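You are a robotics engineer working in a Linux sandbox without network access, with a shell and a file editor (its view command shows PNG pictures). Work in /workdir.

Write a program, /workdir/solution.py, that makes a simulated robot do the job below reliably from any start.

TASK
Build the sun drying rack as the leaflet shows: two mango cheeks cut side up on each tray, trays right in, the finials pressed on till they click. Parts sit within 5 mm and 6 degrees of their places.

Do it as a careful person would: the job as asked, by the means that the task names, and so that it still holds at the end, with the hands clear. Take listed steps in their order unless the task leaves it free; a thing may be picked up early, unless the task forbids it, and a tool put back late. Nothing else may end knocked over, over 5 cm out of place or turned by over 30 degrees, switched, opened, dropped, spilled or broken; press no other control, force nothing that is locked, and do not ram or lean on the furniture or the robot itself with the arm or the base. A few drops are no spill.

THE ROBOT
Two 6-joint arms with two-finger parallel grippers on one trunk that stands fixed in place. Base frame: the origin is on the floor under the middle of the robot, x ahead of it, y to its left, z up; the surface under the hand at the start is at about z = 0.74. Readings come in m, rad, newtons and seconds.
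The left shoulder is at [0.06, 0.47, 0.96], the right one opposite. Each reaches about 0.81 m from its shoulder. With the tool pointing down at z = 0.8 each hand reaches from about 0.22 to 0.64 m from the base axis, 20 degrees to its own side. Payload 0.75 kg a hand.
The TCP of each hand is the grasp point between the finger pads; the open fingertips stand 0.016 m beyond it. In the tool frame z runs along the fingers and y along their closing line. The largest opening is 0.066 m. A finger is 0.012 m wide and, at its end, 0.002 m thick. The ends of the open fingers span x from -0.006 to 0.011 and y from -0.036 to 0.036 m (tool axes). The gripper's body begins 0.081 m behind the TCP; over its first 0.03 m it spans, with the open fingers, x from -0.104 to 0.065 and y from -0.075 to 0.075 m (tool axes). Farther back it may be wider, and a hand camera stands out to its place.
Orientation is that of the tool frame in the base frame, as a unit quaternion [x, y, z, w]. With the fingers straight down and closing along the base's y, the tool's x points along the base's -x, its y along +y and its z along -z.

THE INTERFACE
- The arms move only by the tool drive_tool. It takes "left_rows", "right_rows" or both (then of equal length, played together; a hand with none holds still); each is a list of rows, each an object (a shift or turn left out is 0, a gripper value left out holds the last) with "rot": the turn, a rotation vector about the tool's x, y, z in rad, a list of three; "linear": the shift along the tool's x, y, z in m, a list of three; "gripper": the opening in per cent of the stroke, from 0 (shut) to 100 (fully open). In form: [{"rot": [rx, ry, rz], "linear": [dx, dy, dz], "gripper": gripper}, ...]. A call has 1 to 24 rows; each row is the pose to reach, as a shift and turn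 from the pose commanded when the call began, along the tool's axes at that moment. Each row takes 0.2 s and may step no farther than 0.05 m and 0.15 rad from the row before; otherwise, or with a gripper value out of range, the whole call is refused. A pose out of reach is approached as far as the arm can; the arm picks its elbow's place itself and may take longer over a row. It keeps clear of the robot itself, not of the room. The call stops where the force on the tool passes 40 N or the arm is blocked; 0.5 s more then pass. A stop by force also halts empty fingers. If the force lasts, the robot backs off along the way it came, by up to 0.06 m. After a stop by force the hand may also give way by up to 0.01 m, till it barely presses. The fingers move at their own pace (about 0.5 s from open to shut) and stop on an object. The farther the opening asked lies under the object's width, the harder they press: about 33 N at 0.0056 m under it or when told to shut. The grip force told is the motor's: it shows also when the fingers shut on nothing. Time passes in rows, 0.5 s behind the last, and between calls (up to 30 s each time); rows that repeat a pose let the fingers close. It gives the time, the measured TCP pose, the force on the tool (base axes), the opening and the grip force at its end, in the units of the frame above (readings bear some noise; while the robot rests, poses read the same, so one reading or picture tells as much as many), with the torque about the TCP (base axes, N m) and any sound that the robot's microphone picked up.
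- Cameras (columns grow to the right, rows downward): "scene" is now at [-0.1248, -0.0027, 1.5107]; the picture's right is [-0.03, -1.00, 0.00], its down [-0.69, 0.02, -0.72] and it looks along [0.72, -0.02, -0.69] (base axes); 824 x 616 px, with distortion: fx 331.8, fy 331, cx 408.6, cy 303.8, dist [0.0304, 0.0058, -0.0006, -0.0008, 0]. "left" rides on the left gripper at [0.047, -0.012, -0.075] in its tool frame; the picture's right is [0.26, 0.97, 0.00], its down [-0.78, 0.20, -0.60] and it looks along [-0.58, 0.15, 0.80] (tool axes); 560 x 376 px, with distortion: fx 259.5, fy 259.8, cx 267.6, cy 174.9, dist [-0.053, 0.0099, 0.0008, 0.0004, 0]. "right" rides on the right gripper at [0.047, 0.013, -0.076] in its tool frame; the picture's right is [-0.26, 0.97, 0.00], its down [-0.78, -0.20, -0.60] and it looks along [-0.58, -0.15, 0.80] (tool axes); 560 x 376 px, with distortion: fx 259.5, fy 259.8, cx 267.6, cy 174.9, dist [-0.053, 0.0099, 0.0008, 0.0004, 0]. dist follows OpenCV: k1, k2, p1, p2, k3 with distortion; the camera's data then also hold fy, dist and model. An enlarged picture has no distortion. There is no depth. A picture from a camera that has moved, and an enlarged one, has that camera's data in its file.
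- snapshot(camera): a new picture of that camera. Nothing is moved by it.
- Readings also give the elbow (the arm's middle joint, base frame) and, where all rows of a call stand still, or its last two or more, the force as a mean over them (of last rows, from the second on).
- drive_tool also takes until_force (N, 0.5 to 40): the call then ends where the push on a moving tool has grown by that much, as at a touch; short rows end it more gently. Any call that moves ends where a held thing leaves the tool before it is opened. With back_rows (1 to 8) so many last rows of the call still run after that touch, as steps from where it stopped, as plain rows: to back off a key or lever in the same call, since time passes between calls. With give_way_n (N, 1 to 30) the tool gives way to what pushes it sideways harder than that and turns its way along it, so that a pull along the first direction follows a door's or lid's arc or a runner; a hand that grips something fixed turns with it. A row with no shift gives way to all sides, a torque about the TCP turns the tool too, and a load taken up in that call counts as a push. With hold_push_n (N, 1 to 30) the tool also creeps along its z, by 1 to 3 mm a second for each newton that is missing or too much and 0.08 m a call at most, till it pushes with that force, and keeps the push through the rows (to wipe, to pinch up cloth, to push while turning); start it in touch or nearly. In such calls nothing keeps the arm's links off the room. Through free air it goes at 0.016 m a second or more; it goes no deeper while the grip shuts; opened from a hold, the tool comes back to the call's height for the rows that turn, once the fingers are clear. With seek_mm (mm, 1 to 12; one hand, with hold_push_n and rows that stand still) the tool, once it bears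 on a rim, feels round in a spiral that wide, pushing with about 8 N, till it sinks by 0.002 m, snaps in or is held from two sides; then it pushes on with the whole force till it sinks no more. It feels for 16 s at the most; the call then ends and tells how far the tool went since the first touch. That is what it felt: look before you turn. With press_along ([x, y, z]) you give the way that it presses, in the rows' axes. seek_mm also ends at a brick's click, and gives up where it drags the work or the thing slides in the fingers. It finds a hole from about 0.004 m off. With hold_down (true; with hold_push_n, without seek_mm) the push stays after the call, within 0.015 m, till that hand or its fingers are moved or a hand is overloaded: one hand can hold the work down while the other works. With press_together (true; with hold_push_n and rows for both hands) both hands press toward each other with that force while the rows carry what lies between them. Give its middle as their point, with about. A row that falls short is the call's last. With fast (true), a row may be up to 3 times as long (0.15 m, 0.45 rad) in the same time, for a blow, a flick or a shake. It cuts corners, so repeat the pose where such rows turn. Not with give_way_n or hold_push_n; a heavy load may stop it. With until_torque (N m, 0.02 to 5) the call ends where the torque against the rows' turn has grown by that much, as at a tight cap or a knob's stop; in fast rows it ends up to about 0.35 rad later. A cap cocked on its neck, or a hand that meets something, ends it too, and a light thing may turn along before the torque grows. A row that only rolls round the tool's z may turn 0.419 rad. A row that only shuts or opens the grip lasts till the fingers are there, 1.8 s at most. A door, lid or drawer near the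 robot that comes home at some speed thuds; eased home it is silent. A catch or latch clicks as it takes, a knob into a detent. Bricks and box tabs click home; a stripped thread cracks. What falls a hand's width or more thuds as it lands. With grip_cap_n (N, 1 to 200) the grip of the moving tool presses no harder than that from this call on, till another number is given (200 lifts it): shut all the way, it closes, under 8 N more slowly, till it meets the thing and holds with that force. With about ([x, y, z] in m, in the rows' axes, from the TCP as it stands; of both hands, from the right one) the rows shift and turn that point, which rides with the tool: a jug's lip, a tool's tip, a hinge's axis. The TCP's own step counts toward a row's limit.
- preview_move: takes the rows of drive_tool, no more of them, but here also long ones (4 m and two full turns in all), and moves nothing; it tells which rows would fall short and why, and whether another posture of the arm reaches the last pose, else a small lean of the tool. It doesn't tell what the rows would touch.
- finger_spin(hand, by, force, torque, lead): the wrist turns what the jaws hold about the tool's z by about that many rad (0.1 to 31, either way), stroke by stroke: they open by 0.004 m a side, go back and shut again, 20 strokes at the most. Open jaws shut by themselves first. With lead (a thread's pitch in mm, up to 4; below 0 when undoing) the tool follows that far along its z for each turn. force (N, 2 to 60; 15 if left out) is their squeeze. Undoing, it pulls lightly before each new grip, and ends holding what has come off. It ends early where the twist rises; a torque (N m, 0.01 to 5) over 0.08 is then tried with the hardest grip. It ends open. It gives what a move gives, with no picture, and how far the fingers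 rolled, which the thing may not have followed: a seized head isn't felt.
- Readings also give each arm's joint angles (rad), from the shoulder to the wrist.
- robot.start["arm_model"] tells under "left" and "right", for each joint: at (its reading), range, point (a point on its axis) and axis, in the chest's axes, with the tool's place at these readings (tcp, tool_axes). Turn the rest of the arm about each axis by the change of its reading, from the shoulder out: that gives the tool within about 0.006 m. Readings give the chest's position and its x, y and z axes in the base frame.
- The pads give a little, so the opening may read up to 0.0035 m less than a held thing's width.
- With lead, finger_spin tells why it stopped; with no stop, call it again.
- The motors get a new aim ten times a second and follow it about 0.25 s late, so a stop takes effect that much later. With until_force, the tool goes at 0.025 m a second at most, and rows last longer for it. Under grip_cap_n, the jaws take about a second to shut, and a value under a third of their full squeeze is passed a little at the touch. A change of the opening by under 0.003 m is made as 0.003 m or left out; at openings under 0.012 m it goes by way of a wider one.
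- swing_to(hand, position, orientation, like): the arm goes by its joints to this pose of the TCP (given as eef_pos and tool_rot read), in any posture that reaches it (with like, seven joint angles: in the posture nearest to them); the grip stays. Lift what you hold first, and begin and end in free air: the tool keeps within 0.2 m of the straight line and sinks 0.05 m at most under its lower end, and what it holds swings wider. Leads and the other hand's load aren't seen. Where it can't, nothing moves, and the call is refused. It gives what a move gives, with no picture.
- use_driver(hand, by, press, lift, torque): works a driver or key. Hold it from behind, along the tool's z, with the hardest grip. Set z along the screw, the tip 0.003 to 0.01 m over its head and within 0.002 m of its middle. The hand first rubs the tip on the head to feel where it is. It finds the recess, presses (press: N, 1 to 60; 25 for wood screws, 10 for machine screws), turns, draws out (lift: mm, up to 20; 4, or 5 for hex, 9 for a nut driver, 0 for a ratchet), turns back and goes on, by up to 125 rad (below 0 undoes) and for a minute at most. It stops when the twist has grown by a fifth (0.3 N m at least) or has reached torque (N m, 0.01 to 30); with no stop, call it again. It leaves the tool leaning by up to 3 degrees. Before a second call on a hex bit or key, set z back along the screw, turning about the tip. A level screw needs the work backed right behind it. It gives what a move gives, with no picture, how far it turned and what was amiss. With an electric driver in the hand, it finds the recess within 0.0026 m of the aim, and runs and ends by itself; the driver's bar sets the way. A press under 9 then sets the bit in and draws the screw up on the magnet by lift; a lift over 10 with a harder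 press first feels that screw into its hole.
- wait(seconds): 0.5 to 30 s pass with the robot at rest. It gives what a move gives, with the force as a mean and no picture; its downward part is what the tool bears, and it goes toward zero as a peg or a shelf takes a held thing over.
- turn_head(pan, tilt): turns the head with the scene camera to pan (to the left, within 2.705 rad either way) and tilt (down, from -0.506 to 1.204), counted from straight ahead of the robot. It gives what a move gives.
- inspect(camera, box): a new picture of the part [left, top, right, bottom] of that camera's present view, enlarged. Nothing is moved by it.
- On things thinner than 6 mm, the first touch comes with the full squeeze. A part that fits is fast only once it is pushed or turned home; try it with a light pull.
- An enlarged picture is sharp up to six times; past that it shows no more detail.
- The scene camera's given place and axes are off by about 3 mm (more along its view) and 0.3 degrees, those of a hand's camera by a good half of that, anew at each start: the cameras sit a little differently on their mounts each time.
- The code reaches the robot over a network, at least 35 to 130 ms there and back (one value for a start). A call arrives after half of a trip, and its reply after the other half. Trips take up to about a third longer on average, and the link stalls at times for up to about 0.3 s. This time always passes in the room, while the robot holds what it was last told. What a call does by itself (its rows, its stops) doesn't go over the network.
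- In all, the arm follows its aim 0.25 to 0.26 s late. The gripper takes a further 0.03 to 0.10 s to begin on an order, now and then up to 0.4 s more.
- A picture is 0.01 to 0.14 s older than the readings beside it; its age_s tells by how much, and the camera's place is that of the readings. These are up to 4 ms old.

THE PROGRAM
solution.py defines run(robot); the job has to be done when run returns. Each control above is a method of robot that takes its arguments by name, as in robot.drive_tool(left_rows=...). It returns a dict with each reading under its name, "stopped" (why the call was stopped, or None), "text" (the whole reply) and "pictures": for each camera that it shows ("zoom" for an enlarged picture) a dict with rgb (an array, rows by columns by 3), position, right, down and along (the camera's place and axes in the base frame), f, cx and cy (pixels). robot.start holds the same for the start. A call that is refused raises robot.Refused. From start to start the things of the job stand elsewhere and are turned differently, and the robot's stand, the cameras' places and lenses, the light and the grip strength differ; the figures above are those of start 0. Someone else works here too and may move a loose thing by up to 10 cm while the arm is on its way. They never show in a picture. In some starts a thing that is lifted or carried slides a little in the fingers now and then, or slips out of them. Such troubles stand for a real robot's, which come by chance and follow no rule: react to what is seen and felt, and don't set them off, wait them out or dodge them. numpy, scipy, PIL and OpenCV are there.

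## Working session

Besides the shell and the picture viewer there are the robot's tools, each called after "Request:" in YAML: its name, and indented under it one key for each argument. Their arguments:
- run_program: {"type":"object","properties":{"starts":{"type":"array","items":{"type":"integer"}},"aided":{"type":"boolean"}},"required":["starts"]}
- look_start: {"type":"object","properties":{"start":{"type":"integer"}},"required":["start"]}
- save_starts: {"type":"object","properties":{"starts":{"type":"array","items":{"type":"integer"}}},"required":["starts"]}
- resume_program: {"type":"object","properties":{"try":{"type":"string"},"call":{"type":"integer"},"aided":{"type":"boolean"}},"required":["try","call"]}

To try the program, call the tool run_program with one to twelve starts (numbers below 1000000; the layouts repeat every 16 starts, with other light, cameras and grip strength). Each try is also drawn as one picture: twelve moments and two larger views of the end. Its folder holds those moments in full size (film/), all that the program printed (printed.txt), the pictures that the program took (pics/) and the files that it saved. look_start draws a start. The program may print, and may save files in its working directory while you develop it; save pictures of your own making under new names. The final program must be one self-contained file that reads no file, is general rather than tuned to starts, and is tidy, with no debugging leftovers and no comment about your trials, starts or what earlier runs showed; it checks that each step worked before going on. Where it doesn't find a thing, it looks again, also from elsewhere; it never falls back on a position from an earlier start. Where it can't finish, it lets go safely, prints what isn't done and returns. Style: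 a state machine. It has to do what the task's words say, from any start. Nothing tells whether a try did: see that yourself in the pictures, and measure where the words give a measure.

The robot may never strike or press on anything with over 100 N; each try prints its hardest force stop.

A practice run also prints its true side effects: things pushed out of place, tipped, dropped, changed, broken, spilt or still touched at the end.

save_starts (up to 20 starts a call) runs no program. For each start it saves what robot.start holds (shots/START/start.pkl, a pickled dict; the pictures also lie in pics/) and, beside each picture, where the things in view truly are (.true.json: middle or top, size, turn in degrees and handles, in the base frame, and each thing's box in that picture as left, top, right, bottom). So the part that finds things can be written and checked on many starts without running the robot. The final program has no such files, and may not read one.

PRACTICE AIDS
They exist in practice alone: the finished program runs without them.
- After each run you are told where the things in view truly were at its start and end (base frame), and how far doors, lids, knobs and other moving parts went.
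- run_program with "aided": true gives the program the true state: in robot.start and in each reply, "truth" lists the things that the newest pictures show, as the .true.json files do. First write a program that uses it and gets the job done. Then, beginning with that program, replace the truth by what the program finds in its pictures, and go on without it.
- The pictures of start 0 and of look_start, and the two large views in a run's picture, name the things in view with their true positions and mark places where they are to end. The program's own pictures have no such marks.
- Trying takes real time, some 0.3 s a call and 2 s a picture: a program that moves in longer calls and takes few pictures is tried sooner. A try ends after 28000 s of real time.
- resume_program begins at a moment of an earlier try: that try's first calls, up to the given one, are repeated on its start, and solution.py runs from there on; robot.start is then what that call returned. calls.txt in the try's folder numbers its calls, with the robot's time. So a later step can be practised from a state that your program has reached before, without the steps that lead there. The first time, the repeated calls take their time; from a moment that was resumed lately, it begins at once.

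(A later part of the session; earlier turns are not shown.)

```bash
cd /workdir && cat src/a_geom.py src/b_parts.py
```

```text
"""Builds the sun drying rack with two arms, guided by the two hand cameras."""
from collections import namedtuple
from contextlib import suppress

import cv2
import numpy as np
from scipy.linalg import block_diag
from scipy.optimize import least_squares
from scipy.spatial.transform import Rotation

# ---------------------------------------------------------------- geometry

EX, EY, EZ = np.eye(3)
inv, norm = np.linalg.inv, np.linalg.norm
rad = np.radians


def rx(a):
    c, s = np.cos(a), np.sin(a)
    return np.array([[1, 0, 0], [0, c, -s], [0, s, c]])


def ry(a):
    c, s = np.cos(a), np.sin(a)
    return np.array([[c, 0, s], [0, 1, 0], [-s, 0, c]])


def rz(a):
    c, s = np.cos(a), np.sin(a)
    return np.array([[c, -s, 0], [s, c, 0], [0, 0, 1]])


def pose(R=np.eye(3), p=(0, 0, 0)):
    T = np.eye(4)
    T[:3, :3], T[:3, 3] = R, p
    return T


def shift(x=0.0, y=0.0, z=0.0):
    return pose(p=(x, y, z))


def planar(x, y, z, yaw=0.0):
    return pose(rz(yaw), (x, y, z))


def apply(T, points):
    return np.asarray(points) @ T[:3, :3].T + T[:3, 3]


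def twist(v):
    """The pose that shifts by v[:3] and turns by the rotation vector v[3:]."""
    return pose(cv2.Rodrigues(np.array(v[3:], float))[0], v[:3])


def untwist(T):
    return np.r_[T[:3, 3], Rotation.from_matrix(T[:3, :3]).as_rotvec()]


def adjoint(T):
    """Turns a small twist in the frame T into the same twist in T's parent frame."""
    R = T[:3, :3]
    return np.block([[R, np.cross(T[:3, 3], R.T).T], [0 * R, R]])


def between(A, B, part):
    return A @ twist(untwist(inv(A) @ B) * part)


def yaw_of(T):
    return np.arctan2(T[1, 0], T[0, 0])


def tilt_of(T):
    return np.arccos(np.clip(T[2, 2], -1, 1))


def wrap(angle, period=2 * np.pi):
    return (angle + period / 2) % period - period / 2


def fingers(yaw=0.0, lean=0.0, spin=0.0):
    """Tool orientation (degrees): straight down, leaning towards the heading yaw, rolled by spin."""
    return rz(rad(yaw)) @ ry(np.pi - rad(lean)) @ rz(rad(spin))


# ---------------------------------------------------------------- the arms' build

UPPER_ARM, ELBOW_KINK, FOREARM, HAND = 0.30594, 0.1974, 0.300, 0.1998
SIDE = {"left": 1, "right": -1}
JOINT_LOW = np.array([-2.9, -1.7, 0.38, -2.9, -1.7, -2.95])
JOINT_HIGH = np.array([2.9, 1.15, 2.9, 2.9, 2.1, 2.95])


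def shoulder(hand):
    return np.array([0.06, 0.47 * SIDE[hand], 0.96])


def chain(hand, q):
    """The tool pose, and a point on and the direction of each joint's axis."""
    base = rz(q[0])
    fore = base @ ry(q[1] + q[2])
    top = shoulder(hand)
    elbow = top + base @ ry(q[1] + ELBOW_KINK)[:, 2] * UPPER_ARM
    wrist = elbow + fore[:, 2] * FOREARM
    rolled = fore @ rz(q[3])
    R = rolled @ ry(q[4]) @ rz(q[5])
    points = np.array([top, top, elbow, wrist, wrist, wrist])
    axes = np.array([EZ, base[:, 1], base[:, 1], fore[:, 2], rolled[:, 1], R[:, 2]])
    return pose(R, wrist + R[:, 2] * HAND), points, axes


def forward(hand, q):
    return chain(hand, q)[0]


def jacobian(hand, q):
    """Shift and turn of the tool (base axes) for each joint's motion."""
    T, points, axes = chain(hand, q)
    return np.c_[np.cross(axes, T[:3, 3] - points), axes].T


def inverse(hand, T):
    """The elbow-up joint angles for a tool pose, or None where it is out of range."""
    w = T[:3, 3] - T[:3, 2] * HAND - shoulder(hand)
    cos = (w @ w - UPPER_ARM ** 2 - FOREARM ** 2) / (2 * UPPER_ARM * FOREARM)
    if abs(cos) >= 1:
        return None
    bend, heading = np.arccos(cos), np.arctan2(w[1], w[0])
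    lift = np.arctan2(np.hypot(w[0], w[1]), w[2]) - np.arctan2(FOREARM * np.sin(bend), UPPER_ARM + FOREARM * cos)
    M = (rz(heading) @ ry(lift + bend)).T @ T[:3, :3]
    q = np.array([heading, lift - ELBOW_KINK, bend + ELBOW_KINK, np.arctan2(M[1, 2], M[0, 2]),
                  np.arccos(np.clip(M[2, 2], -1, 1)), np.arctan2(M[2, 1], -M[2, 0])])
    return q if np.all((q > JOINT_LOW) & (q < JOINT_HIGH)) else None


def joints_in(reply, hand):
    j, mirror = reply[hand + "_joint angles"], -SIDE[hand]
    return np.array([mirror * j[0], j[1], j[3], mirror * j[4], j[5], mirror * j[6]])


def tool_in(reply, hand):
    return pose(Rotation.from_quat(reply[hand + "_tool_rot"]).as_matrix(), reply[hand + "_eef_pos"])


# ---------------------------------------------------------------- the kit's parts

# Colours as log(red / green) and log(green / blue), against the white mat.
WOOD, CANE, BRASS, FLESH = (0.33, 0.30), (0.18, 0.37), (0.24, 0.74), (0.015, 0.34)
RED, NET, GREY = (0.72, 0.02), (-0.39, 0.26), (0.0, 0.0)


class Shape:
    """A part's solid boxes and its edges, as points with a tangent, two face normals and a rounding."""

    STEP = 0.004

    def __init__(self, colour, boxes=(), cores=(), rods=(), rims=()):
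        """boxes and cores: (x0, x1, y0, y1, z0, z1[, rounding]) in mm, cores without edges;
        rods: (x, y, radius, z0, z1, colour); rims: (x, y, z, half x, half y, up, out, rounding)."""
        solid = [b[:6] for b in (*boxes, *cores)]
        solid += [(x - .8 * r, x + .8 * r, y - .8 * r, y + .8 * r, a, b) for x, y, r, a, b, _ in rods]
        solid = np.array(solid, float).reshape(-1, 6) / 1000
        self.low, self.high = solid[:, 0::2], solid[:, 1::2]
        rows = []
        for low, high, box in zip(self.low, self.high, boxes):
            rows += [(*row, False, colour) for row in self.box_edges(low, high, sum(box[6:]) / 1000)]
        for x, y, r, a, b, paint in rods:
            for z in np.arange(a + r / 3 + .5, b - r / 3, 1.5):
                rows += [(np.array([x, y, z]) / 1000, s * EZ, 0 * EZ, 0 * EZ, r / 1000, False, paint) for s in (1, -1)]
        for x, y, z, a, b, up, out, r in rims:
            for t in np.linspace(0, 2 * np.pi, max(20, int(a + b)), endpoint=False):
                side = np.array([b * np.cos(t), a * np.sin(t), 0])
                side *= out / norm(side)
                point = np.array([x + a * np.cos(t), y + b * np.sin(t), z]) - r * (side + up * EZ)
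                rows.append((point / 1000, np.cross(EZ, side), up * EZ, side, r / 1000, up > 0 and r == 0, colour))
        self.points, self.tangent, self.face1, self.face2, self.rounding, self.marked, self.colour = (
            np.array(column) for column in zip(*rows))
        self.balls = np.c_[self.points[::1 + len(rows) // 120], np.full(len(rows[::1 + len(rows) // 120]), 0.002)]
        self.middle = (self.low.min(0) + self.high.max(0)) / 2
        self.reach = norm(self.high.max(0) - self.middle)

    def box_edges(self, low, high, rounding):
        for axis in range(3):
            j, k = (a for a in range(3) if a != axis)
            length = high[axis] - low[axis] - 0.003
            count = max(1, round(length / self.STEP))
            for sj, sk in ((1, 1), (1, -1), (-1, 1), (-1, -1)):
                a, b = sj * np.eye(3)[j], sk * np.eye(3)[k]
                for t in (np.arange(count) + 0.5) / count:
                    point = np.where(a + b > 0, high, low)
                    point[axis] += 0.0015 + t * length
                    if not (self.holds(point + 3e-4 * (a - b)) or self.holds(point + 3e-4 * (b - a))):
                        yield point - rounding * (a + b), np.eye(3)[axis], a, b, rounding

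    def holds(self, point):
        return np.any(np.all((point > self.low) & (point < self.high), 1))

    def distance(self, centres, radii, within):
        """The least distance from the balls to the solid, if that is under within."""
        near = norm(centres - self.middle, axis=1) - radii - self.reach < within
        if not near.any():
            return within
        out = np.maximum(self.low - centres[near, None], centres[near, None] - self.high)
        return (norm(np.maximum(out, 0), axis=2) + np.minimum(out.max(2), 0) - radii[near, None]).min()

    def outline(self, eye):
        """Edge points as seen from eye, their outward directions, which show, and which are mere creases."""
        view = eye - self.points
        view /= norm(view, axis=1)[:, None]
        f1, f2 = (view * self.face1).sum(1), (view * self.face2).sum(1)
        out = np.cross(self.tangent, view)
        length = norm(out, axis=1)
        out /= np.maximum(length, 1e-9)[:, None]
        out[(out * (self.face1 + self.face2)).sum(1) < 0] *= -1
        crease = (f1 > 0) & (f2 > 0)
        out[crease] = np.where(self.marked[:, None], self.face2, (self.face1 + self.face2) * 0.707)[crease]
        rod = ~self.face1.any(1)
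        shows = (length > 0.2) & (rod | np.where(self.marked, f1 > 0.15, np.maximum(f1, f2) > 0.03))
        return self.points + out * self.rounding[:, None], out, shows, crease & ~self.marked

    def hides(self, points, eye):
        way = eye - points
        length = norm(way, axis=1)[:, None]
        way = np.where(np.abs(way) < 1e-9, 1e-9, way) / length
        a = (self.low + 3e-4 - points[:, None]) / way[:, None]
        b = (self.high - 3e-4 - points[:, None]) / way[:, None]
        enter, leave = np.minimum(a, b).max(2), np.maximum(a, b).min(2)
        return ((leave > np.maximum(enter, 0) + 0.0015) & (enter < length)).any(1)


def make_shapes():
    corners = [(x, y) for x in (-46, 46) for y in (-65, 65)]
    ladder = [(x - 8, x + 8, -7, 7, 14.3, 163, 1) for x in (-46, 46)] + [(-38, 38, -7, 7, 145.5, 163, 1)]
    for z in (27, 73, 119):
        ladder += [(-38, 38, -7, 7, z - 7.5, z + 8.4, 1), (-48, 48, -17, -7, z - 7.3, z)]
    roof = [(-60, 60, -78, -52, 0, 9), (-60, 60, 52, 78, 0, 9), (-60, -46, -52, 52, 0, 9), (46, 60, -52, 52, 0, 9),
            (-7.5, 7.5, -52, 52, 0, 9), (-6.5, 6.5, -24, 24, 9, 30, 2)]
    tray = [(-37, 65, -57, -53, 0, 10), (-37, 65, 53, 57, 0, 10), (65.5, 69.5, -53, 53, 0, 10),
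            (-31, 65.5, -1.6, 1.6, 0, 8), (-45.4, -37, -65, 65, 0, 13, 1), (-69.5, -45.4, -10, 10, 0, 17.5, 2.5)]
    cheek = [(35, 7, 14), (31, 11.5, 14), (26, 15, 10), (20, 17.5, 12), (12, 20, 14), (14, 8, 0)]
    return {
        "base": Shape(WOOD, [(-66, 66, -88, 88, 0.7, 23)], rims=[(x, y, 23, 5.6, 5.6, 1, -1, 0) for x, y in corners]),
        "holder": Shape(GREY, [(-62, 62, -20, 16, 0, 15.5)]),
        "ladder": Shape(WOOD, ladder, [(x - 5, x + 5, -5, 5, 0, 14) for x in (-46, 46)],
                        rods=[(x, 0, 3.7, 163, 185, BRASS) for x in (-46, 46)]),
        "roof": Shape(WOOD, roof, [(-60, 60, -78, 78, 0, 4)], rims=[(x, y, 9, 4.7, 4.7, 1, -1, 0) for x, y in corners]),
        "tray": Shape(CANE, tray, [(-37, 69, -56, 56, 0, 3), (62, 69, -56, 56, 0, 10), (-37, -31, -56, 56, 0, 10)]),
        "cheek": Shape(FLESH, cores=[(-x, x, -y, y, z, 21) for x, y, z in cheek], rims=[(0, 0, 22, 35.8, 20.15, 1, 1, 0)]),
        "finial": Shape(RED, cores=[(-7, 7, -7, 7, 16, 19)], rods=[(0, 0, 9.8, 0, 16, RED)],
                        rims=[(0, 0, 20, 9.8, 9.8, 1, 1, 6), (0, 0, 0, 9.8, 9.8, -1, 1, 1)]),
        "mat": Shape(GREY, [(-240.6, 78, -438.5, 440, -8, 0)]),
    }


SHAPES = make_shapes()
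MAT_Z = 0.748
KIT = {"ladder": 2, "roof": 1, "tray": 3, "cheek": 6, "finial": 4}
SYMMETRY = {"roof": 2, "cheek": 2, "finial": 24}


class Part:
    def __init__(self, kind, T):
        self.kind, self.shape, self.T = kind, SHAPES[kind], T
        self.symmetry = SYMMETRY.get(kind, 1)

    @property
    def at(self):
        return self.T[:3, 3]

    def like_poses(self, T):
        """The poses in which the part looks just as it does at T."""
        return [T @ planar(0, 0, 0, 2 * np.pi * k / self.symmetry) for k in range(self.symmetry)]

    def offset(self, T):
        """How far the part is from the pose T, in metres and in radians."""
        step = inv(T) @ self.T
        yaw = 0 if self.kind == "finial" else wrap(yaw_of(step), 2 * np.pi / self.symmetry)
        return norm(step[:3, 3]), np.hypot(tilt_of(step), yaw)

    def is_at(self, T, within=0.004, angle=5):
        return bool(np.all(np.less(self.offset(T), (within, rad(angle)))))
```

```bash
cd /workdir && cat src/c_vision.py
```

```text
# ---------------------------------------------------------------- seeing

MOUNT = {"left": twist([0.0468, -0.0127, -0.0750, -0.5445, -0.4185, 1.265]),
         "right": twist([0.0460, 0.0122, -0.0757, -0.450, -0.582, 1.760])}
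FINGER = np.array([(x, y, z) for xs, ys, z in (((-0.004, 0.008), (0.0, 0.002), 0.016),
                                               ((-0.024, 0.027), (0.003, 0.021), -0.046),
                                               ((-0.020, 0.025), (0.005, 0.024), -0.075)) for x in xs for y in ys])
MAP_CORNER, MAP_SIZE, MAP_STEP = np.array([0.22, -0.56]), (260, 520), 0.002
# The turns to try, and layers of: colour, height over the mat, coloured patches and the border round them (mm).
PATTERNS = {
    "base": (np.arange(-6, 7, 2), [(WOOD, 3, [(-70, 76, -91, 91)], 8), (WOOD, 22, [(-76, 68, -91, 91)], 8)]),
    "ladder": (np.arange(-4, 5, 2), [(BRASS, 176, [(-51, -41, -4, 4), (41, 51, -4, 4)], 14),
                                     (WOOD, 156, [(-56, 56, -8, 8)], 16)]),
    "roof": (np.arange(-90, 90, 4), [(NET, 6, [(-46, -8, -52, 52), (8, 46, -52, 52)], 12)]),
    "tray": (np.arange(-180, 180, 4), [(CANE, 8, [(-37, 69, -57, 57), (-45, -37, -65, 65), (-69, -45, -10, 10)], 14)]),
}


class View:
    """One picture with its lens, the camera's pose T and a mask of what the robot itself covers."""

    def __init__(self, picture, T, white=None):
        self.rgb = picture["rgb"]
        self.height, self.width = self.rgb.shape[:2]
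        self.focal = np.array([picture["f"], picture.get("fy", picture["f"])])
        self.centre = np.array([picture["cx"], picture["cy"]]) - 0.5
        self.distortion = np.array(picture.get("dist", [0] * 5), float)
        self.T = T
        self.covered = np.zeros((self.height, self.width), np.uint8)
        self.light = cv2.GaussianBlur(self.rgb.astype(np.float32), (0, 0), 0.7) + 16
        self.white = np.zeros(3)
        self.white = self.own_white() if white is None else white

    def colours(self, light=None):
        """Brightness, red over green and green over blue, as logarithms against the mat's white."""
        c = np.log(self.light if light is None else light)
        return np.stack([c.mean(-1), c[..., 0] - c[..., 1], c[..., 1] - c[..., 2]], -1) - self.white

    def colours_at(self, uv):
        column, row = np.clip(np.round(uv), 0, [self.width - 1, self.height - 1]).astype(int).T
        return self.colours(self.light[row, column])

    def black(self, uv):
        """Which of the pixels are dark and grey, like the robot."""
        c = self.colours_at(uv)
        return (c[:, 0] < -0.7) & (norm(c[:, 1:], axis=1) < 0.12)

    def own_white(self):
        c = self.colours().reshape(-1, 3)[::7]
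        plain = c[np.abs(c[:, 1:]).max(1) < 0.25]
        return np.median(plain[plain[:, 0] > np.percentile(plain[:, 0], 90) - 0.3], 0)

    def pixels(self, X):
        depth = np.maximum(X[..., 2], 1e-3)
        x, y = X[..., 0] / depth, X[..., 1] / depth
        r = np.minimum(x * x + y * y, 3.0)
        k1, k2, p1, p2, _ = self.distortion
        gain = 1 + k1 * r + k2 * r * r
        bent = [x * gain + 2 * p1 * x * y + p2 * (r + 2 * x * x), y * gain + p1 * (r + 2 * y * y) + 2 * p2 * x * y]
        return np.stack(bent, -1) * self.focal + self.centre

    def project(self, points):
        return self.pixels(apply(inv(self.T), points))

    def sees(self, points, margin=3):
        X = apply(inv(self.T), points)
        uv = self.pixels(X)
        inside = ((X[:, 2] > 0.02) & (norm(X[:, :2], axis=1) < 1.7 * X[:, 2]) & (uv > margin).all(1)
                  & (uv < np.array([self.width, self.height]) - 1 - margin).all(1))
        inside[inside] = self.covered[uv[inside, 1].astype(int), uv[inside, 0].astype(int)] == 0
        return inside

    def on_level(self, uv, z):
        plain = ((np.asarray(uv, float) - self.centre) / self.focal).reshape(-1, 1, 2)
        plain = cv2.undistortPoints(plain, np.eye(3), self.distortion).reshape(-1, 2)
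        rays = np.c_[plain, np.ones(len(plain))] @ self.T[:3, :3].T
        return self.T[:3, 3] + rays * ((z - self.T[2, 3]) / np.minimum(rays[:, 2], -1e-3))[:, None]

    def cover(self, corners, margin=0.002):
        """Masks the convex body with these corners."""
        a, b = np.triu_indices(len(corners), 1)
        points = corners[a] + np.linspace(0, 1, 9)[:, None, None] * (corners[b] - corners[a])
        X = apply(inv(self.T), points.reshape(-1, 3))
        X = (X[:, None] + margin * np.array([EX, -EX, EY, -EY])).reshape(-1, 3)
        X = X[(X[:, 2] > 0.006) & (norm(X[:, :2], axis=1) < 1.73 * X[:, 2])]
        if len(X) > 2:
            cv2.fillConvexPoly(self.covered, cv2.convexHull(self.pixels(X).astype(np.int32)), 1)

    def cover_fingers(self, tool, opening, margin=0.002):
        for side in (1, -1):
            self.cover(apply(tool, (FINGER + EY * opening / 2) * [1, side, 1]), margin)


def like(colour, colours):
    """How much each pixel looks like the colour, from 0 to 1."""
    colour = np.asarray(colour)
    size = np.maximum(norm(colour, axis=-1), 1e-3)
    along = (colours[..., 1:] * colour).sum(-1) / size
    across = np.sqrt(np.maximum((colours[..., 1:] ** 2).sum(-1) - along ** 2, 0))
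    return np.clip(along / size * 3 - 0.7, 0, 1) * np.exp(-(across / (0.06 + 0.28 * size)) ** 4)


class Edges:
    """The edge points of the parts that show in a view, each with the nearby picture edges that may be it."""

    def __init__(self, view, parts, scene, reach):
        eye = view.T[:3, 3]
        found = []
        for index, part in enumerate(parts):
            own_eye = apply(inv(part.T), eye)
            points, out, shows, crease = part.shape.outline(own_eye)
            world = apply(part.T, points)
            keep = np.flatnonzero(shows & view.sees(world))
            turn, beside = part.T[:3, :3].T, points[keep] + 0.002 * out[keep]
            inward = crease[keep] | part.shape.hides(2 * beside - own_eye, beside)
            found.append((world[keep], part.shape.tangent[keep] @ turn, out[keep] @ turn, crease[keep], inward,
                          part.shape.colour[keep], np.full(len(keep), index)))
        columns = [np.concatenate(c) for c in zip(*found)]
        for part in scene:
            back = inv(part.T)
            clear = ~part.shape.hides(apply(back, columns[0]), apply(back, eye))
            columns = [c[clear] for c in columns]
        self.points, tangent, out, self.crease, inward, colour, self.part = columns
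        self.uv = view.project(self.points)
        along = view.project(self.points + tangent * 1e-4) - self.uv
        along /= norm(along, axis=1)[:, None] + 1e-12
        normal = np.c_[-along[:, 1], along[:, 0]]
        normal[((view.project(self.points + out * 1e-4) - self.uv) * normal).sum(1) < 0] *= -1
        self.slope = np.stack([((view.project(self.points + e * 1e-5) - self.uv) * normal).sum(1) * 1e5
                               for e in np.eye(3)], 1)
        self.offsets, self.merit = self.search(view, along, normal, colour, reach)
        self.telling = ~inward & ~view.black(self.uv - 2 * normal)

    def search(self, view, along, normal, colour, reach):
        if not len(self.uv):
            return np.zeros((0, 4)), np.zeros((0, 4))
        steps = np.arange(-np.ceil(reach) - 2.5, np.ceil(reach) + 2.6, 0.5)
        line = self.uv[:, None] + steps[:, None] * normal[:, None]
        light = sum(cv2.remap(view.light, (line + s * along[:, None]).astype(np.float32), None, cv2.INTER_LINEAR,
                              borderMode=cv2.BORDER_REPLICATE) for s in (-1.5, 0, 1.5)) / 3
        profile = view.colours(light)
        change = light[:, 5:-3] - light[:, 3:-5]
        change = np.sqrt(change.mean(2) ** 2 + 4 * change.var(2))
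        before, here, after = change[:, :-2], change[:, 1:-1], change[:, 2:]
        alike = like(colour[:, None], profile)
        inner, outer = alike[:, 1:-9], alike[:, 9:-1]
        plain = ~colour.any(1)
        inner[plain] = 0.5 * (norm(profile[plain, 1:-9, 1:], axis=2) < 0.12)
        outer[plain] = 0.5 * (norm(profile[plain, 9:-1, 1:], axis=2) < 0.12)
        strength = np.clip(here / light[:, 5:-5].mean(2) / 0.1 - 0.2, 0, 1) * (here >= before) * (here > after)
        merit = strength * inner * np.where(self.crease[:, None], 0.15 * outer, 1 - 0.7 * outer)
        offsets = steps[5:-5] + 0.25 * (before - after) / np.minimum(before - 2 * here + after, -1e-6)
        best = np.argsort(-merit, 1)[:, :4]
        return np.take_along_axis(offsets, best, 1), np.take_along_axis(merit, best, 1)

    def motion(self, T):
        """How the points move across their edges, in pixels, as a body at T is twisted."""
        slope = self.slope @ T[:3, :3]
        return np.c_[slope, np.cross(apply(inv(T), self.points), slope)]


def fit(views, scene, free, camera=(0.0015, 0.005), reach=6, used=None, shared=0, borne=lambda part: ()):
    """Moves the cameras and the free parts till the parts' edges lie on the pictures' edges.

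    free maps each part to the spread of its pose's six twists, camera gives each camera's spread in place and angle,
    shared the covariance that the cameras have in common; only the used parts' edges count, and what is borne
    by a part moves with it.
    Returns, for each part, how many points of its outline show and the share of them that was found."""
    used = list(scene if used is None else used)
    bodies = list(free) + list(views)
    spread = block_diag(*(s if s.ndim > 1 else np.diag(s) for s in [*free.values(), *[np.repeat(camera, 3)] * len(views)]))
    prior = spread @ spread.T + 1e-13 * np.eye(len(spread))
    prior[6 * len(free):, 6 * len(free):] += shared
    prior = inv(prior)
    groups = [(part, *borne(part)) for part in free] + [(view,) for view in views]
    moved = np.zeros(len(spread))
    for blur in (reach / 2, reach / 4 + 0.3, 0.8):
        edges = [Edges(view, used, scene, 2.2 * blur + 0.5) for view in views]
        blocks = []
        for i, (view, e) in enumerate(zip(views, edges)):
            J = np.zeros((len(e.part), len(spread)))
            J[:, 6 * (len(free) + i):][:, :6] = -e.motion(view.T)
            for k, part in enumerate(free):
                own = np.isin(e.part, [used.index(member) for member in groups[k]])
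                J[own, 6 * k:6 * k + 6] = e.motion(part.T)[own]
            blocks.append(J)
        J = np.concatenate(blocks)
        offsets, merit, owner, telling = (np.concatenate([getattr(e, name) for e in edges])
                                          for name in ("offsets", "merit", "part", "telling"))
        step = np.zeros(len(spread))
        for width in blur * np.array([1, 1, 0.85, 0.7, 0.7, 0.6, 0.6]):
            match = merit * np.exp(-0.5 * ((offsets - (J @ step)[:, None]) / width) ** 2)
            match /= match.sum(1, keepdims=True) + 0.25
            weight = 0.5 / max(width, 0.7) ** 2
            information = weight * J.T @ (J * match.sum(1)[:, None])
            step = np.linalg.solve(information + prior, weight * J.T @ (match * offsets).sum(1) - prior @ moved)
        moved += step
        for body, group, change in zip(bodies, groups, step.reshape(-1, 6)):
            motion = body.T @ twist(change) @ inv(body.T)
            for member in group:
                member.T = motion @ member.T
    for k, body in enumerate(bodies):
        body.information = information[6 * k:6 * k + 6, 6 * k:6 * k + 6]
    hit = (np.minimum(merit / 0.25, 1) * (np.abs(offsets - (J @ step)[:, None]) < 1.0)).max(1)
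    return {part: (int(own.sum()), hit[own].sum() / max(own.sum(), 1))
            for part, own in ((p, (owner == i) & telling) for i, p in enumerate(used))}


def spots(view):
    """The finials and the cheeks' cut faces that show whole, as (kind, x, y, yaw)."""
    found, c = [], view.colours()
    red = (c[..., 1] > 0.42) & (c[..., 2] < 0.17)
    flesh = (np.abs(c[..., 1]) < 0.08) & (c[..., 2] > 0.12) & (c[..., 0] > -0.55)
    for kind, mask, z, least, most in (("finial", red, 0.010, 200, 1300), ("cheek", flesh, 0.022, 1500, 3600)):
        mask = cv2.morphologyEx(mask.astype(np.uint8), cv2.MORPH_OPEN, np.ones((3, 3)))
        for contour in cv2.findContours(mask, cv2.RETR_EXTERNAL, cv2.CHAIN_APPROX_NONE)[0]:
            hull = cv2.convexHull(contour)
            outline = view.on_level(contour[:, 0], MAT_Z + z)
            if cv2.contourArea(contour) < max(25, 0.8 * cv2.contourArea(hull)) or not view.sees(outline, 1.5).all():
                continue
            m = cv2.moments((view.on_level(hull[:, 0], MAT_Z + z)[:, :2] * 1000).astype(np.float32))
            if least < m["m00"] < most:
                place = np.array([m["m10"] / m["m00"] / 1000, m["m01"] / m["m00"] / 1000, MAT_Z + z])
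                if np.all(np.abs((place[:2] - MAP_CORNER) / MAP_STEP / MAP_SIZE - 0.5) < 0.5):
                    found.append((kind, place, 0.5 * np.arctan2(2 * m["mu11"], m["mu20"] - m["mu02"])))
    return found


def overhead(views, colour, z):
    """A map from above of where the level z has the colour in most views."""
    x, y = np.meshgrid(*(np.arange(n) * MAP_STEP + c for n, c in zip(MAP_SIZE, MAP_CORNER)), indexing="ij")
    points = np.c_[x.ravel(), y.ravel(), np.full(x.size, z)]
    total, count = np.zeros(x.shape), np.zeros(x.shape)
    for view in views:
        alike = np.exp(-(norm(view.colours()[..., 1:] - colour, axis=2) / (0.3 * norm(colour))) ** 4).astype(np.float32)
        uv = view.project(points).reshape(*x.shape, 2).astype(np.float32)
        rays = view.T[:3, 3] - points
        weight = (view.sees(points) * (rays[:, 2] / norm(rays, axis=1) ** 2) ** 2).reshape(x.shape)
        total += weight * cv2.remap(alike, uv, None, cv2.INTER_LINEAR)
        count += weight
    return (total / (count + 0.1)).astype(np.float32)


def search(views, kind, most):
    """The likeliest poses of a large part, best first, from its pattern of colour seen from above."""
    turns, layers = PATTERNS[kind]
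    u, v = np.meshgrid(*[np.arange(-60, 61) * MAP_STEP * 1000] * 2, indexing="ij")
    scores = np.zeros((len(turns), *MAP_SIZE), np.float32)
    for colour, z, patches, border in layers:
        picture = overhead(views, colour, MAT_Z + z / 1000)
        for score, yaw in zip(scores, rad(turns)):
            x, y = u * np.cos(yaw) + v * np.sin(yaw), v * np.cos(yaw) - u * np.sin(yaw)
            away = np.min([np.max([a - x, x - b, c - y, y - d], 0) for a, b, c, d in patches], 0)
            inside, around = away < 0, (away > 1) & (away < border)
            score += cv2.filter2D(picture, -1, inside / inside.sum() - around / around.sum()) / len(layers)
    foot = 0.002 if kind == "ladder" else 0
    best, which = np.max(scores, 0), np.argmax(scores, 0)
    found = []
    for _ in range(most):
        i, j = np.unravel_index(best.argmax(), best.shape)
        if best[i, j] > 0.12:
            found.append(planar(*(MAP_CORNER + np.array([i, j]) * MAP_STEP), MAT_Z + foot, rad(turns[which[i, j]])))
        cv2.circle(best, (int(j), int(i)), int((0.03 if kind == "ladder" else 0.08) / MAP_STEP), -1, -1)
    return found
```

```bash
cd /workdir && cat src/d_arm.py
```

```text
# ---------------------------------------------------------------- moving

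STROKE = 0.066
# How far each joint rests from its aim after moving up, and after moving down.
USUAL_LAG = np.array([[-0.002, -0.007, -0.007, -0.001, 0.001, -0.001], [0.003, 0.024, 0.006, 0.001, 0.005, 0.001]])
STIFFNESS = np.array([155, 260, 330, 55, 125, 50])
# The spread of the joints' zero errors, and of the camera's place and turn on its mount.
ERROR_SPREAD = np.array([0.02, 0.015, 0.015, 0.04, 0.04, 0.04, 0.002, 0.002, 0.002, 0.004, 0.004, 0.004])


class Trouble(Exception):
    """A step did not go as planned. The parts given as lost are no longer where they were thought to be."""

    def __init__(self, message, *lost):
        super().__init__(message)
        self.lost = lost


def finger_balls():
    balls = []
    for back in (1, 6, 12, 19, 27, 36, 47, 60, 78):
        r, half = min(1 + 0.135 * back, 11), min(6 + 0.31 * back, 24)
        balls += [(2 + x, r, 16 - back, r + 0.5) for x in np.linspace(r * 0.7 - half, half - r * 0.7, 3)]
    return np.array(balls) / 1000


FINGER_BALLS = finger_balls()
BODY_BALLS = np.array([(x, y, -98, 19) for x in (-7, 7) for y in np.linspace(-59, 59, 6)]
                      + [(52, 0, -80, 19), (-45, 0, -125, 18), (-82, 0, -117, 31), (0, 0, -140, 36),
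                         (0, 0, -195, 48)]) / 1000


def hand_balls(opening):
    finger = FINGER_BALLS + [0, opening / 2, 0, 0]
    return np.r_[finger, finger * [1, -1, 1, 1], BODY_BALLS]


def placed(T, balls):
    return np.c_[apply(T, balls[:, :3]), balls[:, 3]]


def apart(these, those):
    return (norm(these[:, None, :3] - those[:, :3], axis=2) - these[:, 3:] - those[:, 3]).min()


class Arm:
    """One arm: its readings, its calibration, what it holds, and moves that allow for the joints' friction."""

    def __init__(self, robot, hand):
        self.robot, self.hand = robot, hand
        self.errors = np.zeros(12)
        self.bias = np.eye(4)
        self.sightings = []
        self.white = None
        self.lens = dict(robot.start["pictures"][hand], rgb=np.zeros_like(robot.start["pictures"][hand]["rgb"]))
        self.load, self.width, self.origin = {}, 0.0, None
        self.lag, self.drift, self.heading = USUAL_LAG.copy(), np.zeros(6), np.zeros(6)
        self.read(robot.start)
        self.aim = tool_in(robot.start, hand)
        self.goal = self.q

    def read(self, reply):
        self.reply = reply
        self.opening = reply[self.hand + "_opening"]
        self.q = joints_in(reply, self.hand)
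        gap = tool_in(reply, self.hand)[:3, 3] - forward(self.hand, self.q)[:3, 3]
        J = jacobian(self.hand, self.q)[:3, :3]
        self.q[:3] += 0.5 * np.linalg.solve(J.T @ J + 0.003 * np.eye(3), J.T @ gap)
        self.carry_along()

    @property
    def held(self):
        """The part in the fingers. It is the first of the load, which maps it and what rides on it to their poses in the tool."""
        return next(iter(self.load), None)

    @property
    def grip(self):
        return self.load[self.held]

    def carry_along(self):
        for part, grip in self.load.items():
            part.T = self.tool() @ grip

    def note_load(self, parts):
        self.load = {part: inv(self.tool()) @ part.T for part in parts}

    def tool(self, q=None):
        return self.bias @ forward(self.hand, (self.q if q is None else q) + self.errors[:6])

    def joints_for(self, T):
        q = inverse(self.hand, inv(self.bias) @ T)
        return None if q is None else q - self.errors[:6]

    def mount(self):
        return twist(self.errors[6:]) @ MOUNT[self.hand]

    def camera_by(self, errors, q):
        return forward(self.hand, q + errors[:6]) @ twist(errors[6:]) @ MOUNT[self.hand]

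    def balls(self, q=None, opening=None):
        T, points, _ = chain(self.hand, (self.q if q is None else q) + self.errors[:6])
        forearm = points[3] + np.linspace(0.15, 1, 6)[:, None] * (points[2] - points[3])
        return np.r_[placed(self.bias @ T, hand_balls(self.opening if opening is None else opening)),
                     np.c_[forearm, np.full(6, 0.04)]]

    # -- calibration

    def learn(self, view):
        """Keeps a located camera pose for the calibration."""
        doubt = inv(view.information + np.eye(6)) + np.diag(np.repeat([0.0007, 0.0025], 3) ** 2)
        self.sightings.append((view.q, view.T, np.linalg.cholesky(inv(doubt)).T))

    def sway(self, q):
        """How each of the errors twists the camera."""
        camera, tool = self.camera_by(self.errors, q), forward(self.hand, q + self.errors[:6])
        J = np.c_[jacobian(self.hand, q + self.errors[:6]), np.kron(np.eye(2), tool[:3, :3])]
        J[:3] += np.cross(J[3:].T, camera[:3, 3] - tool[:3, 3]).T
        return np.kron(np.eye(2), camera[:3, :3].T) @ J

    def calibrate(self):
        information, pull = np.diag(ERROR_SPREAD ** -2), -self.errors / ERROR_SPREAD ** 2
        for q, T, weight in self.sightings:
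            J, miss = weight @ self.sway(q), weight @ untwist(inv(self.camera_by(self.errors, q)) @ T)
            trust = 1 / (1 + miss @ miss / 16)
            information, pull = information + trust * J.T @ J, pull + trust * J.T @ miss
        self.errors = self.errors + np.linalg.solve(information, pull)

    # -- motion

    def command(self, aims, opening=None, **options):
        """Sends commanded tool poses, in as many calls as they need."""
        poses, last = [], self.aim
        for aim in aims:
            step = untwist(inv(last) @ aim)
            count = int(max(norm(step[:3]) / 0.047, norm(step[3:]) / 0.143)) + 1
            poses += [between(last, aim, (k + 1) / count) for k in range(count)]
            last = aim
        for first in range(0, len(poses), 24):
            steps = [untwist(inv(self.aim) @ T) for T in poses[first:first + 24]]
            rows = [{"linear": s[:3].tolist(), "rot": s[3:].tolist()} for s in steps]
            if opening is not None:
                rows[0]["gripper"] = float(np.clip(100 * opening / STROKE, 0, 100))
            reply = self.robot.drive_tool(**{self.hand + "_rows": rows}, **options)
            self.aim = poses[first:first + 24][-1]
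            self.read(reply)
            stopped = reply["stopped"] or ("out of reach" if "out of reach" in reply["text"] else "")
            if stopped:
                self.aim, self.goal, self.heading = tool_in(reply, self.hand), self.q, np.zeros(6)
            if self.held and ("left the tool" in stopped or self.opening < self.width - 0.008):
                fallen, self.load = list(self.load), {}
                raise Trouble(f"the {fallen[0].kind} slipped out of the fingers", *fallen)
            if stopped:
                raise Trouble(f"the {self.hand} arm was stopped: {stopped}")

    def expected_lag(self, q):
        lag = self.lag.copy()
        lag[1, 1] += 0.025 * (np.sin(q[1] + ELBOW_KINK) - 0.6)
        return lag.mean(0) + self.heading * (lag[0] - lag[1]) / 2 + self.drift

    def follow(self, path, opening=None, free=True, **options):
        """Goes through joint angles, one to a row. In free air it learns the lag from where it ends."""
        aims = []
        for q in path:
            self.heading = np.clip(self.heading + (q - self.goal) / 0.0008, -1, 1)
            self.goal = q
            aims.append(forward(self.hand, q - self.expected_lag(q)))
        self.command(aims, opening, **options)
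        if free:
            miss = np.clip(self.q - self.goal, -0.02, 0.02)
            self.drift += miss * [0.35, 0.1, 0.25, 0.5, 0.5, 0.5]
            for side, sign in enumerate((1, -1)):
                self.lag[side] += miss * [0.15, 0.6, 0.2, 0, 0, 0] * (self.heading * sign > 0.9)

    def paced(self, corners, speed):
        """Rows along a chain of joint angles that start and end gently; speed in m/s."""
        corners = np.array(corners)
        tools = [forward(self.hand, q) for q in corners]
        steps = [untwist(inv(a) @ b) for a, b in zip(tools, tools[1:])]
        lengths = [max(norm(s[:3]), norm(s[3:]) * 0.3, np.abs(d).max() * 0.15, 1e-6)
                   for s, d in zip(steps, np.diff(corners, axis=0))]
        marks = np.r_[0, np.cumsum(lengths)]
        count = int(marks[-1] / speed / 0.2 * 1.3) + 2
        t = np.arange(1, count + 1) / count
        eased = 0.35 * t + 0.65 * t * t * (3 - 2 * t)
        return np.stack([np.interp(eased * marks[-1], marks, joint) for joint in corners.T], 1)

    def line(self, start, end, about=np.eye(4)):
        """Joint angles along a straight move of the frame about (in the tool), or None if out of reach."""
        a, b = start @ about, end @ about
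        step = untwist(inv(a) @ b)
        count = int(max(norm(step[:3]) / 0.012, norm(step[3:]) / 0.06)) + 1
        path = [self.joints_for(between(a, b, k / count) @ inv(about)) for k in range(count + 1)]
        if any(q is None for q in path) or np.abs(np.diff(path, axis=0)).max() > 0.6:
            return None
        return path

    def slide(self, T, speed=0.06, **options):
        """Moves the tool straight to T."""
        path = self.line(self.tool(self.goal), T)
        if path is None:
            raise Trouble(f"the {self.hand} arm can't reach")
        self.follow(self.paced(path, speed), **options)

    def miss(self, T, about=np.eye(4)):
        step = untwist(inv(T @ about) @ self.tool() @ about)
        return max(norm(step[:3]), 0.06 * norm(step[3:]))

    def settle(self, T, within=0.0013, about=np.eye(4), tries=3):
        """Nudges the joints till the frame about (in the tool) is where it is with the tool at T."""
        q = self.joints_for(T)
        if q is None:
            raise Trouble(f"the {self.hand} arm can't reach")
        for _ in range(tries):
            if self.miss(T, about) < within:
                break
            off = q - self.q
            self.heading = np.where(np.abs(off) > [0.0012, 0.002, 0.003, 0.003, 0.003, 0.003], np.sign(off), self.heading)
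            self.goal = q
            self.follow([q])

    def press(self, point, forces):
        """Bears straight down at the point with one force after the other: each joint aims beyond by what it yields."""
        q = self.goal
        yields = jacobian(self.hand, q).T @ np.r_[-EZ, np.cross(point - self.tool(q)[:3, 3], -EZ)] / STIFFNESS
        self.follow([q + force * yields for force in forces], free=False)

    def set_fingers(self, opening, force=None):
        self.command([self.aim], opening, **({} if force is None else {"grip_cap_n": force}))
```

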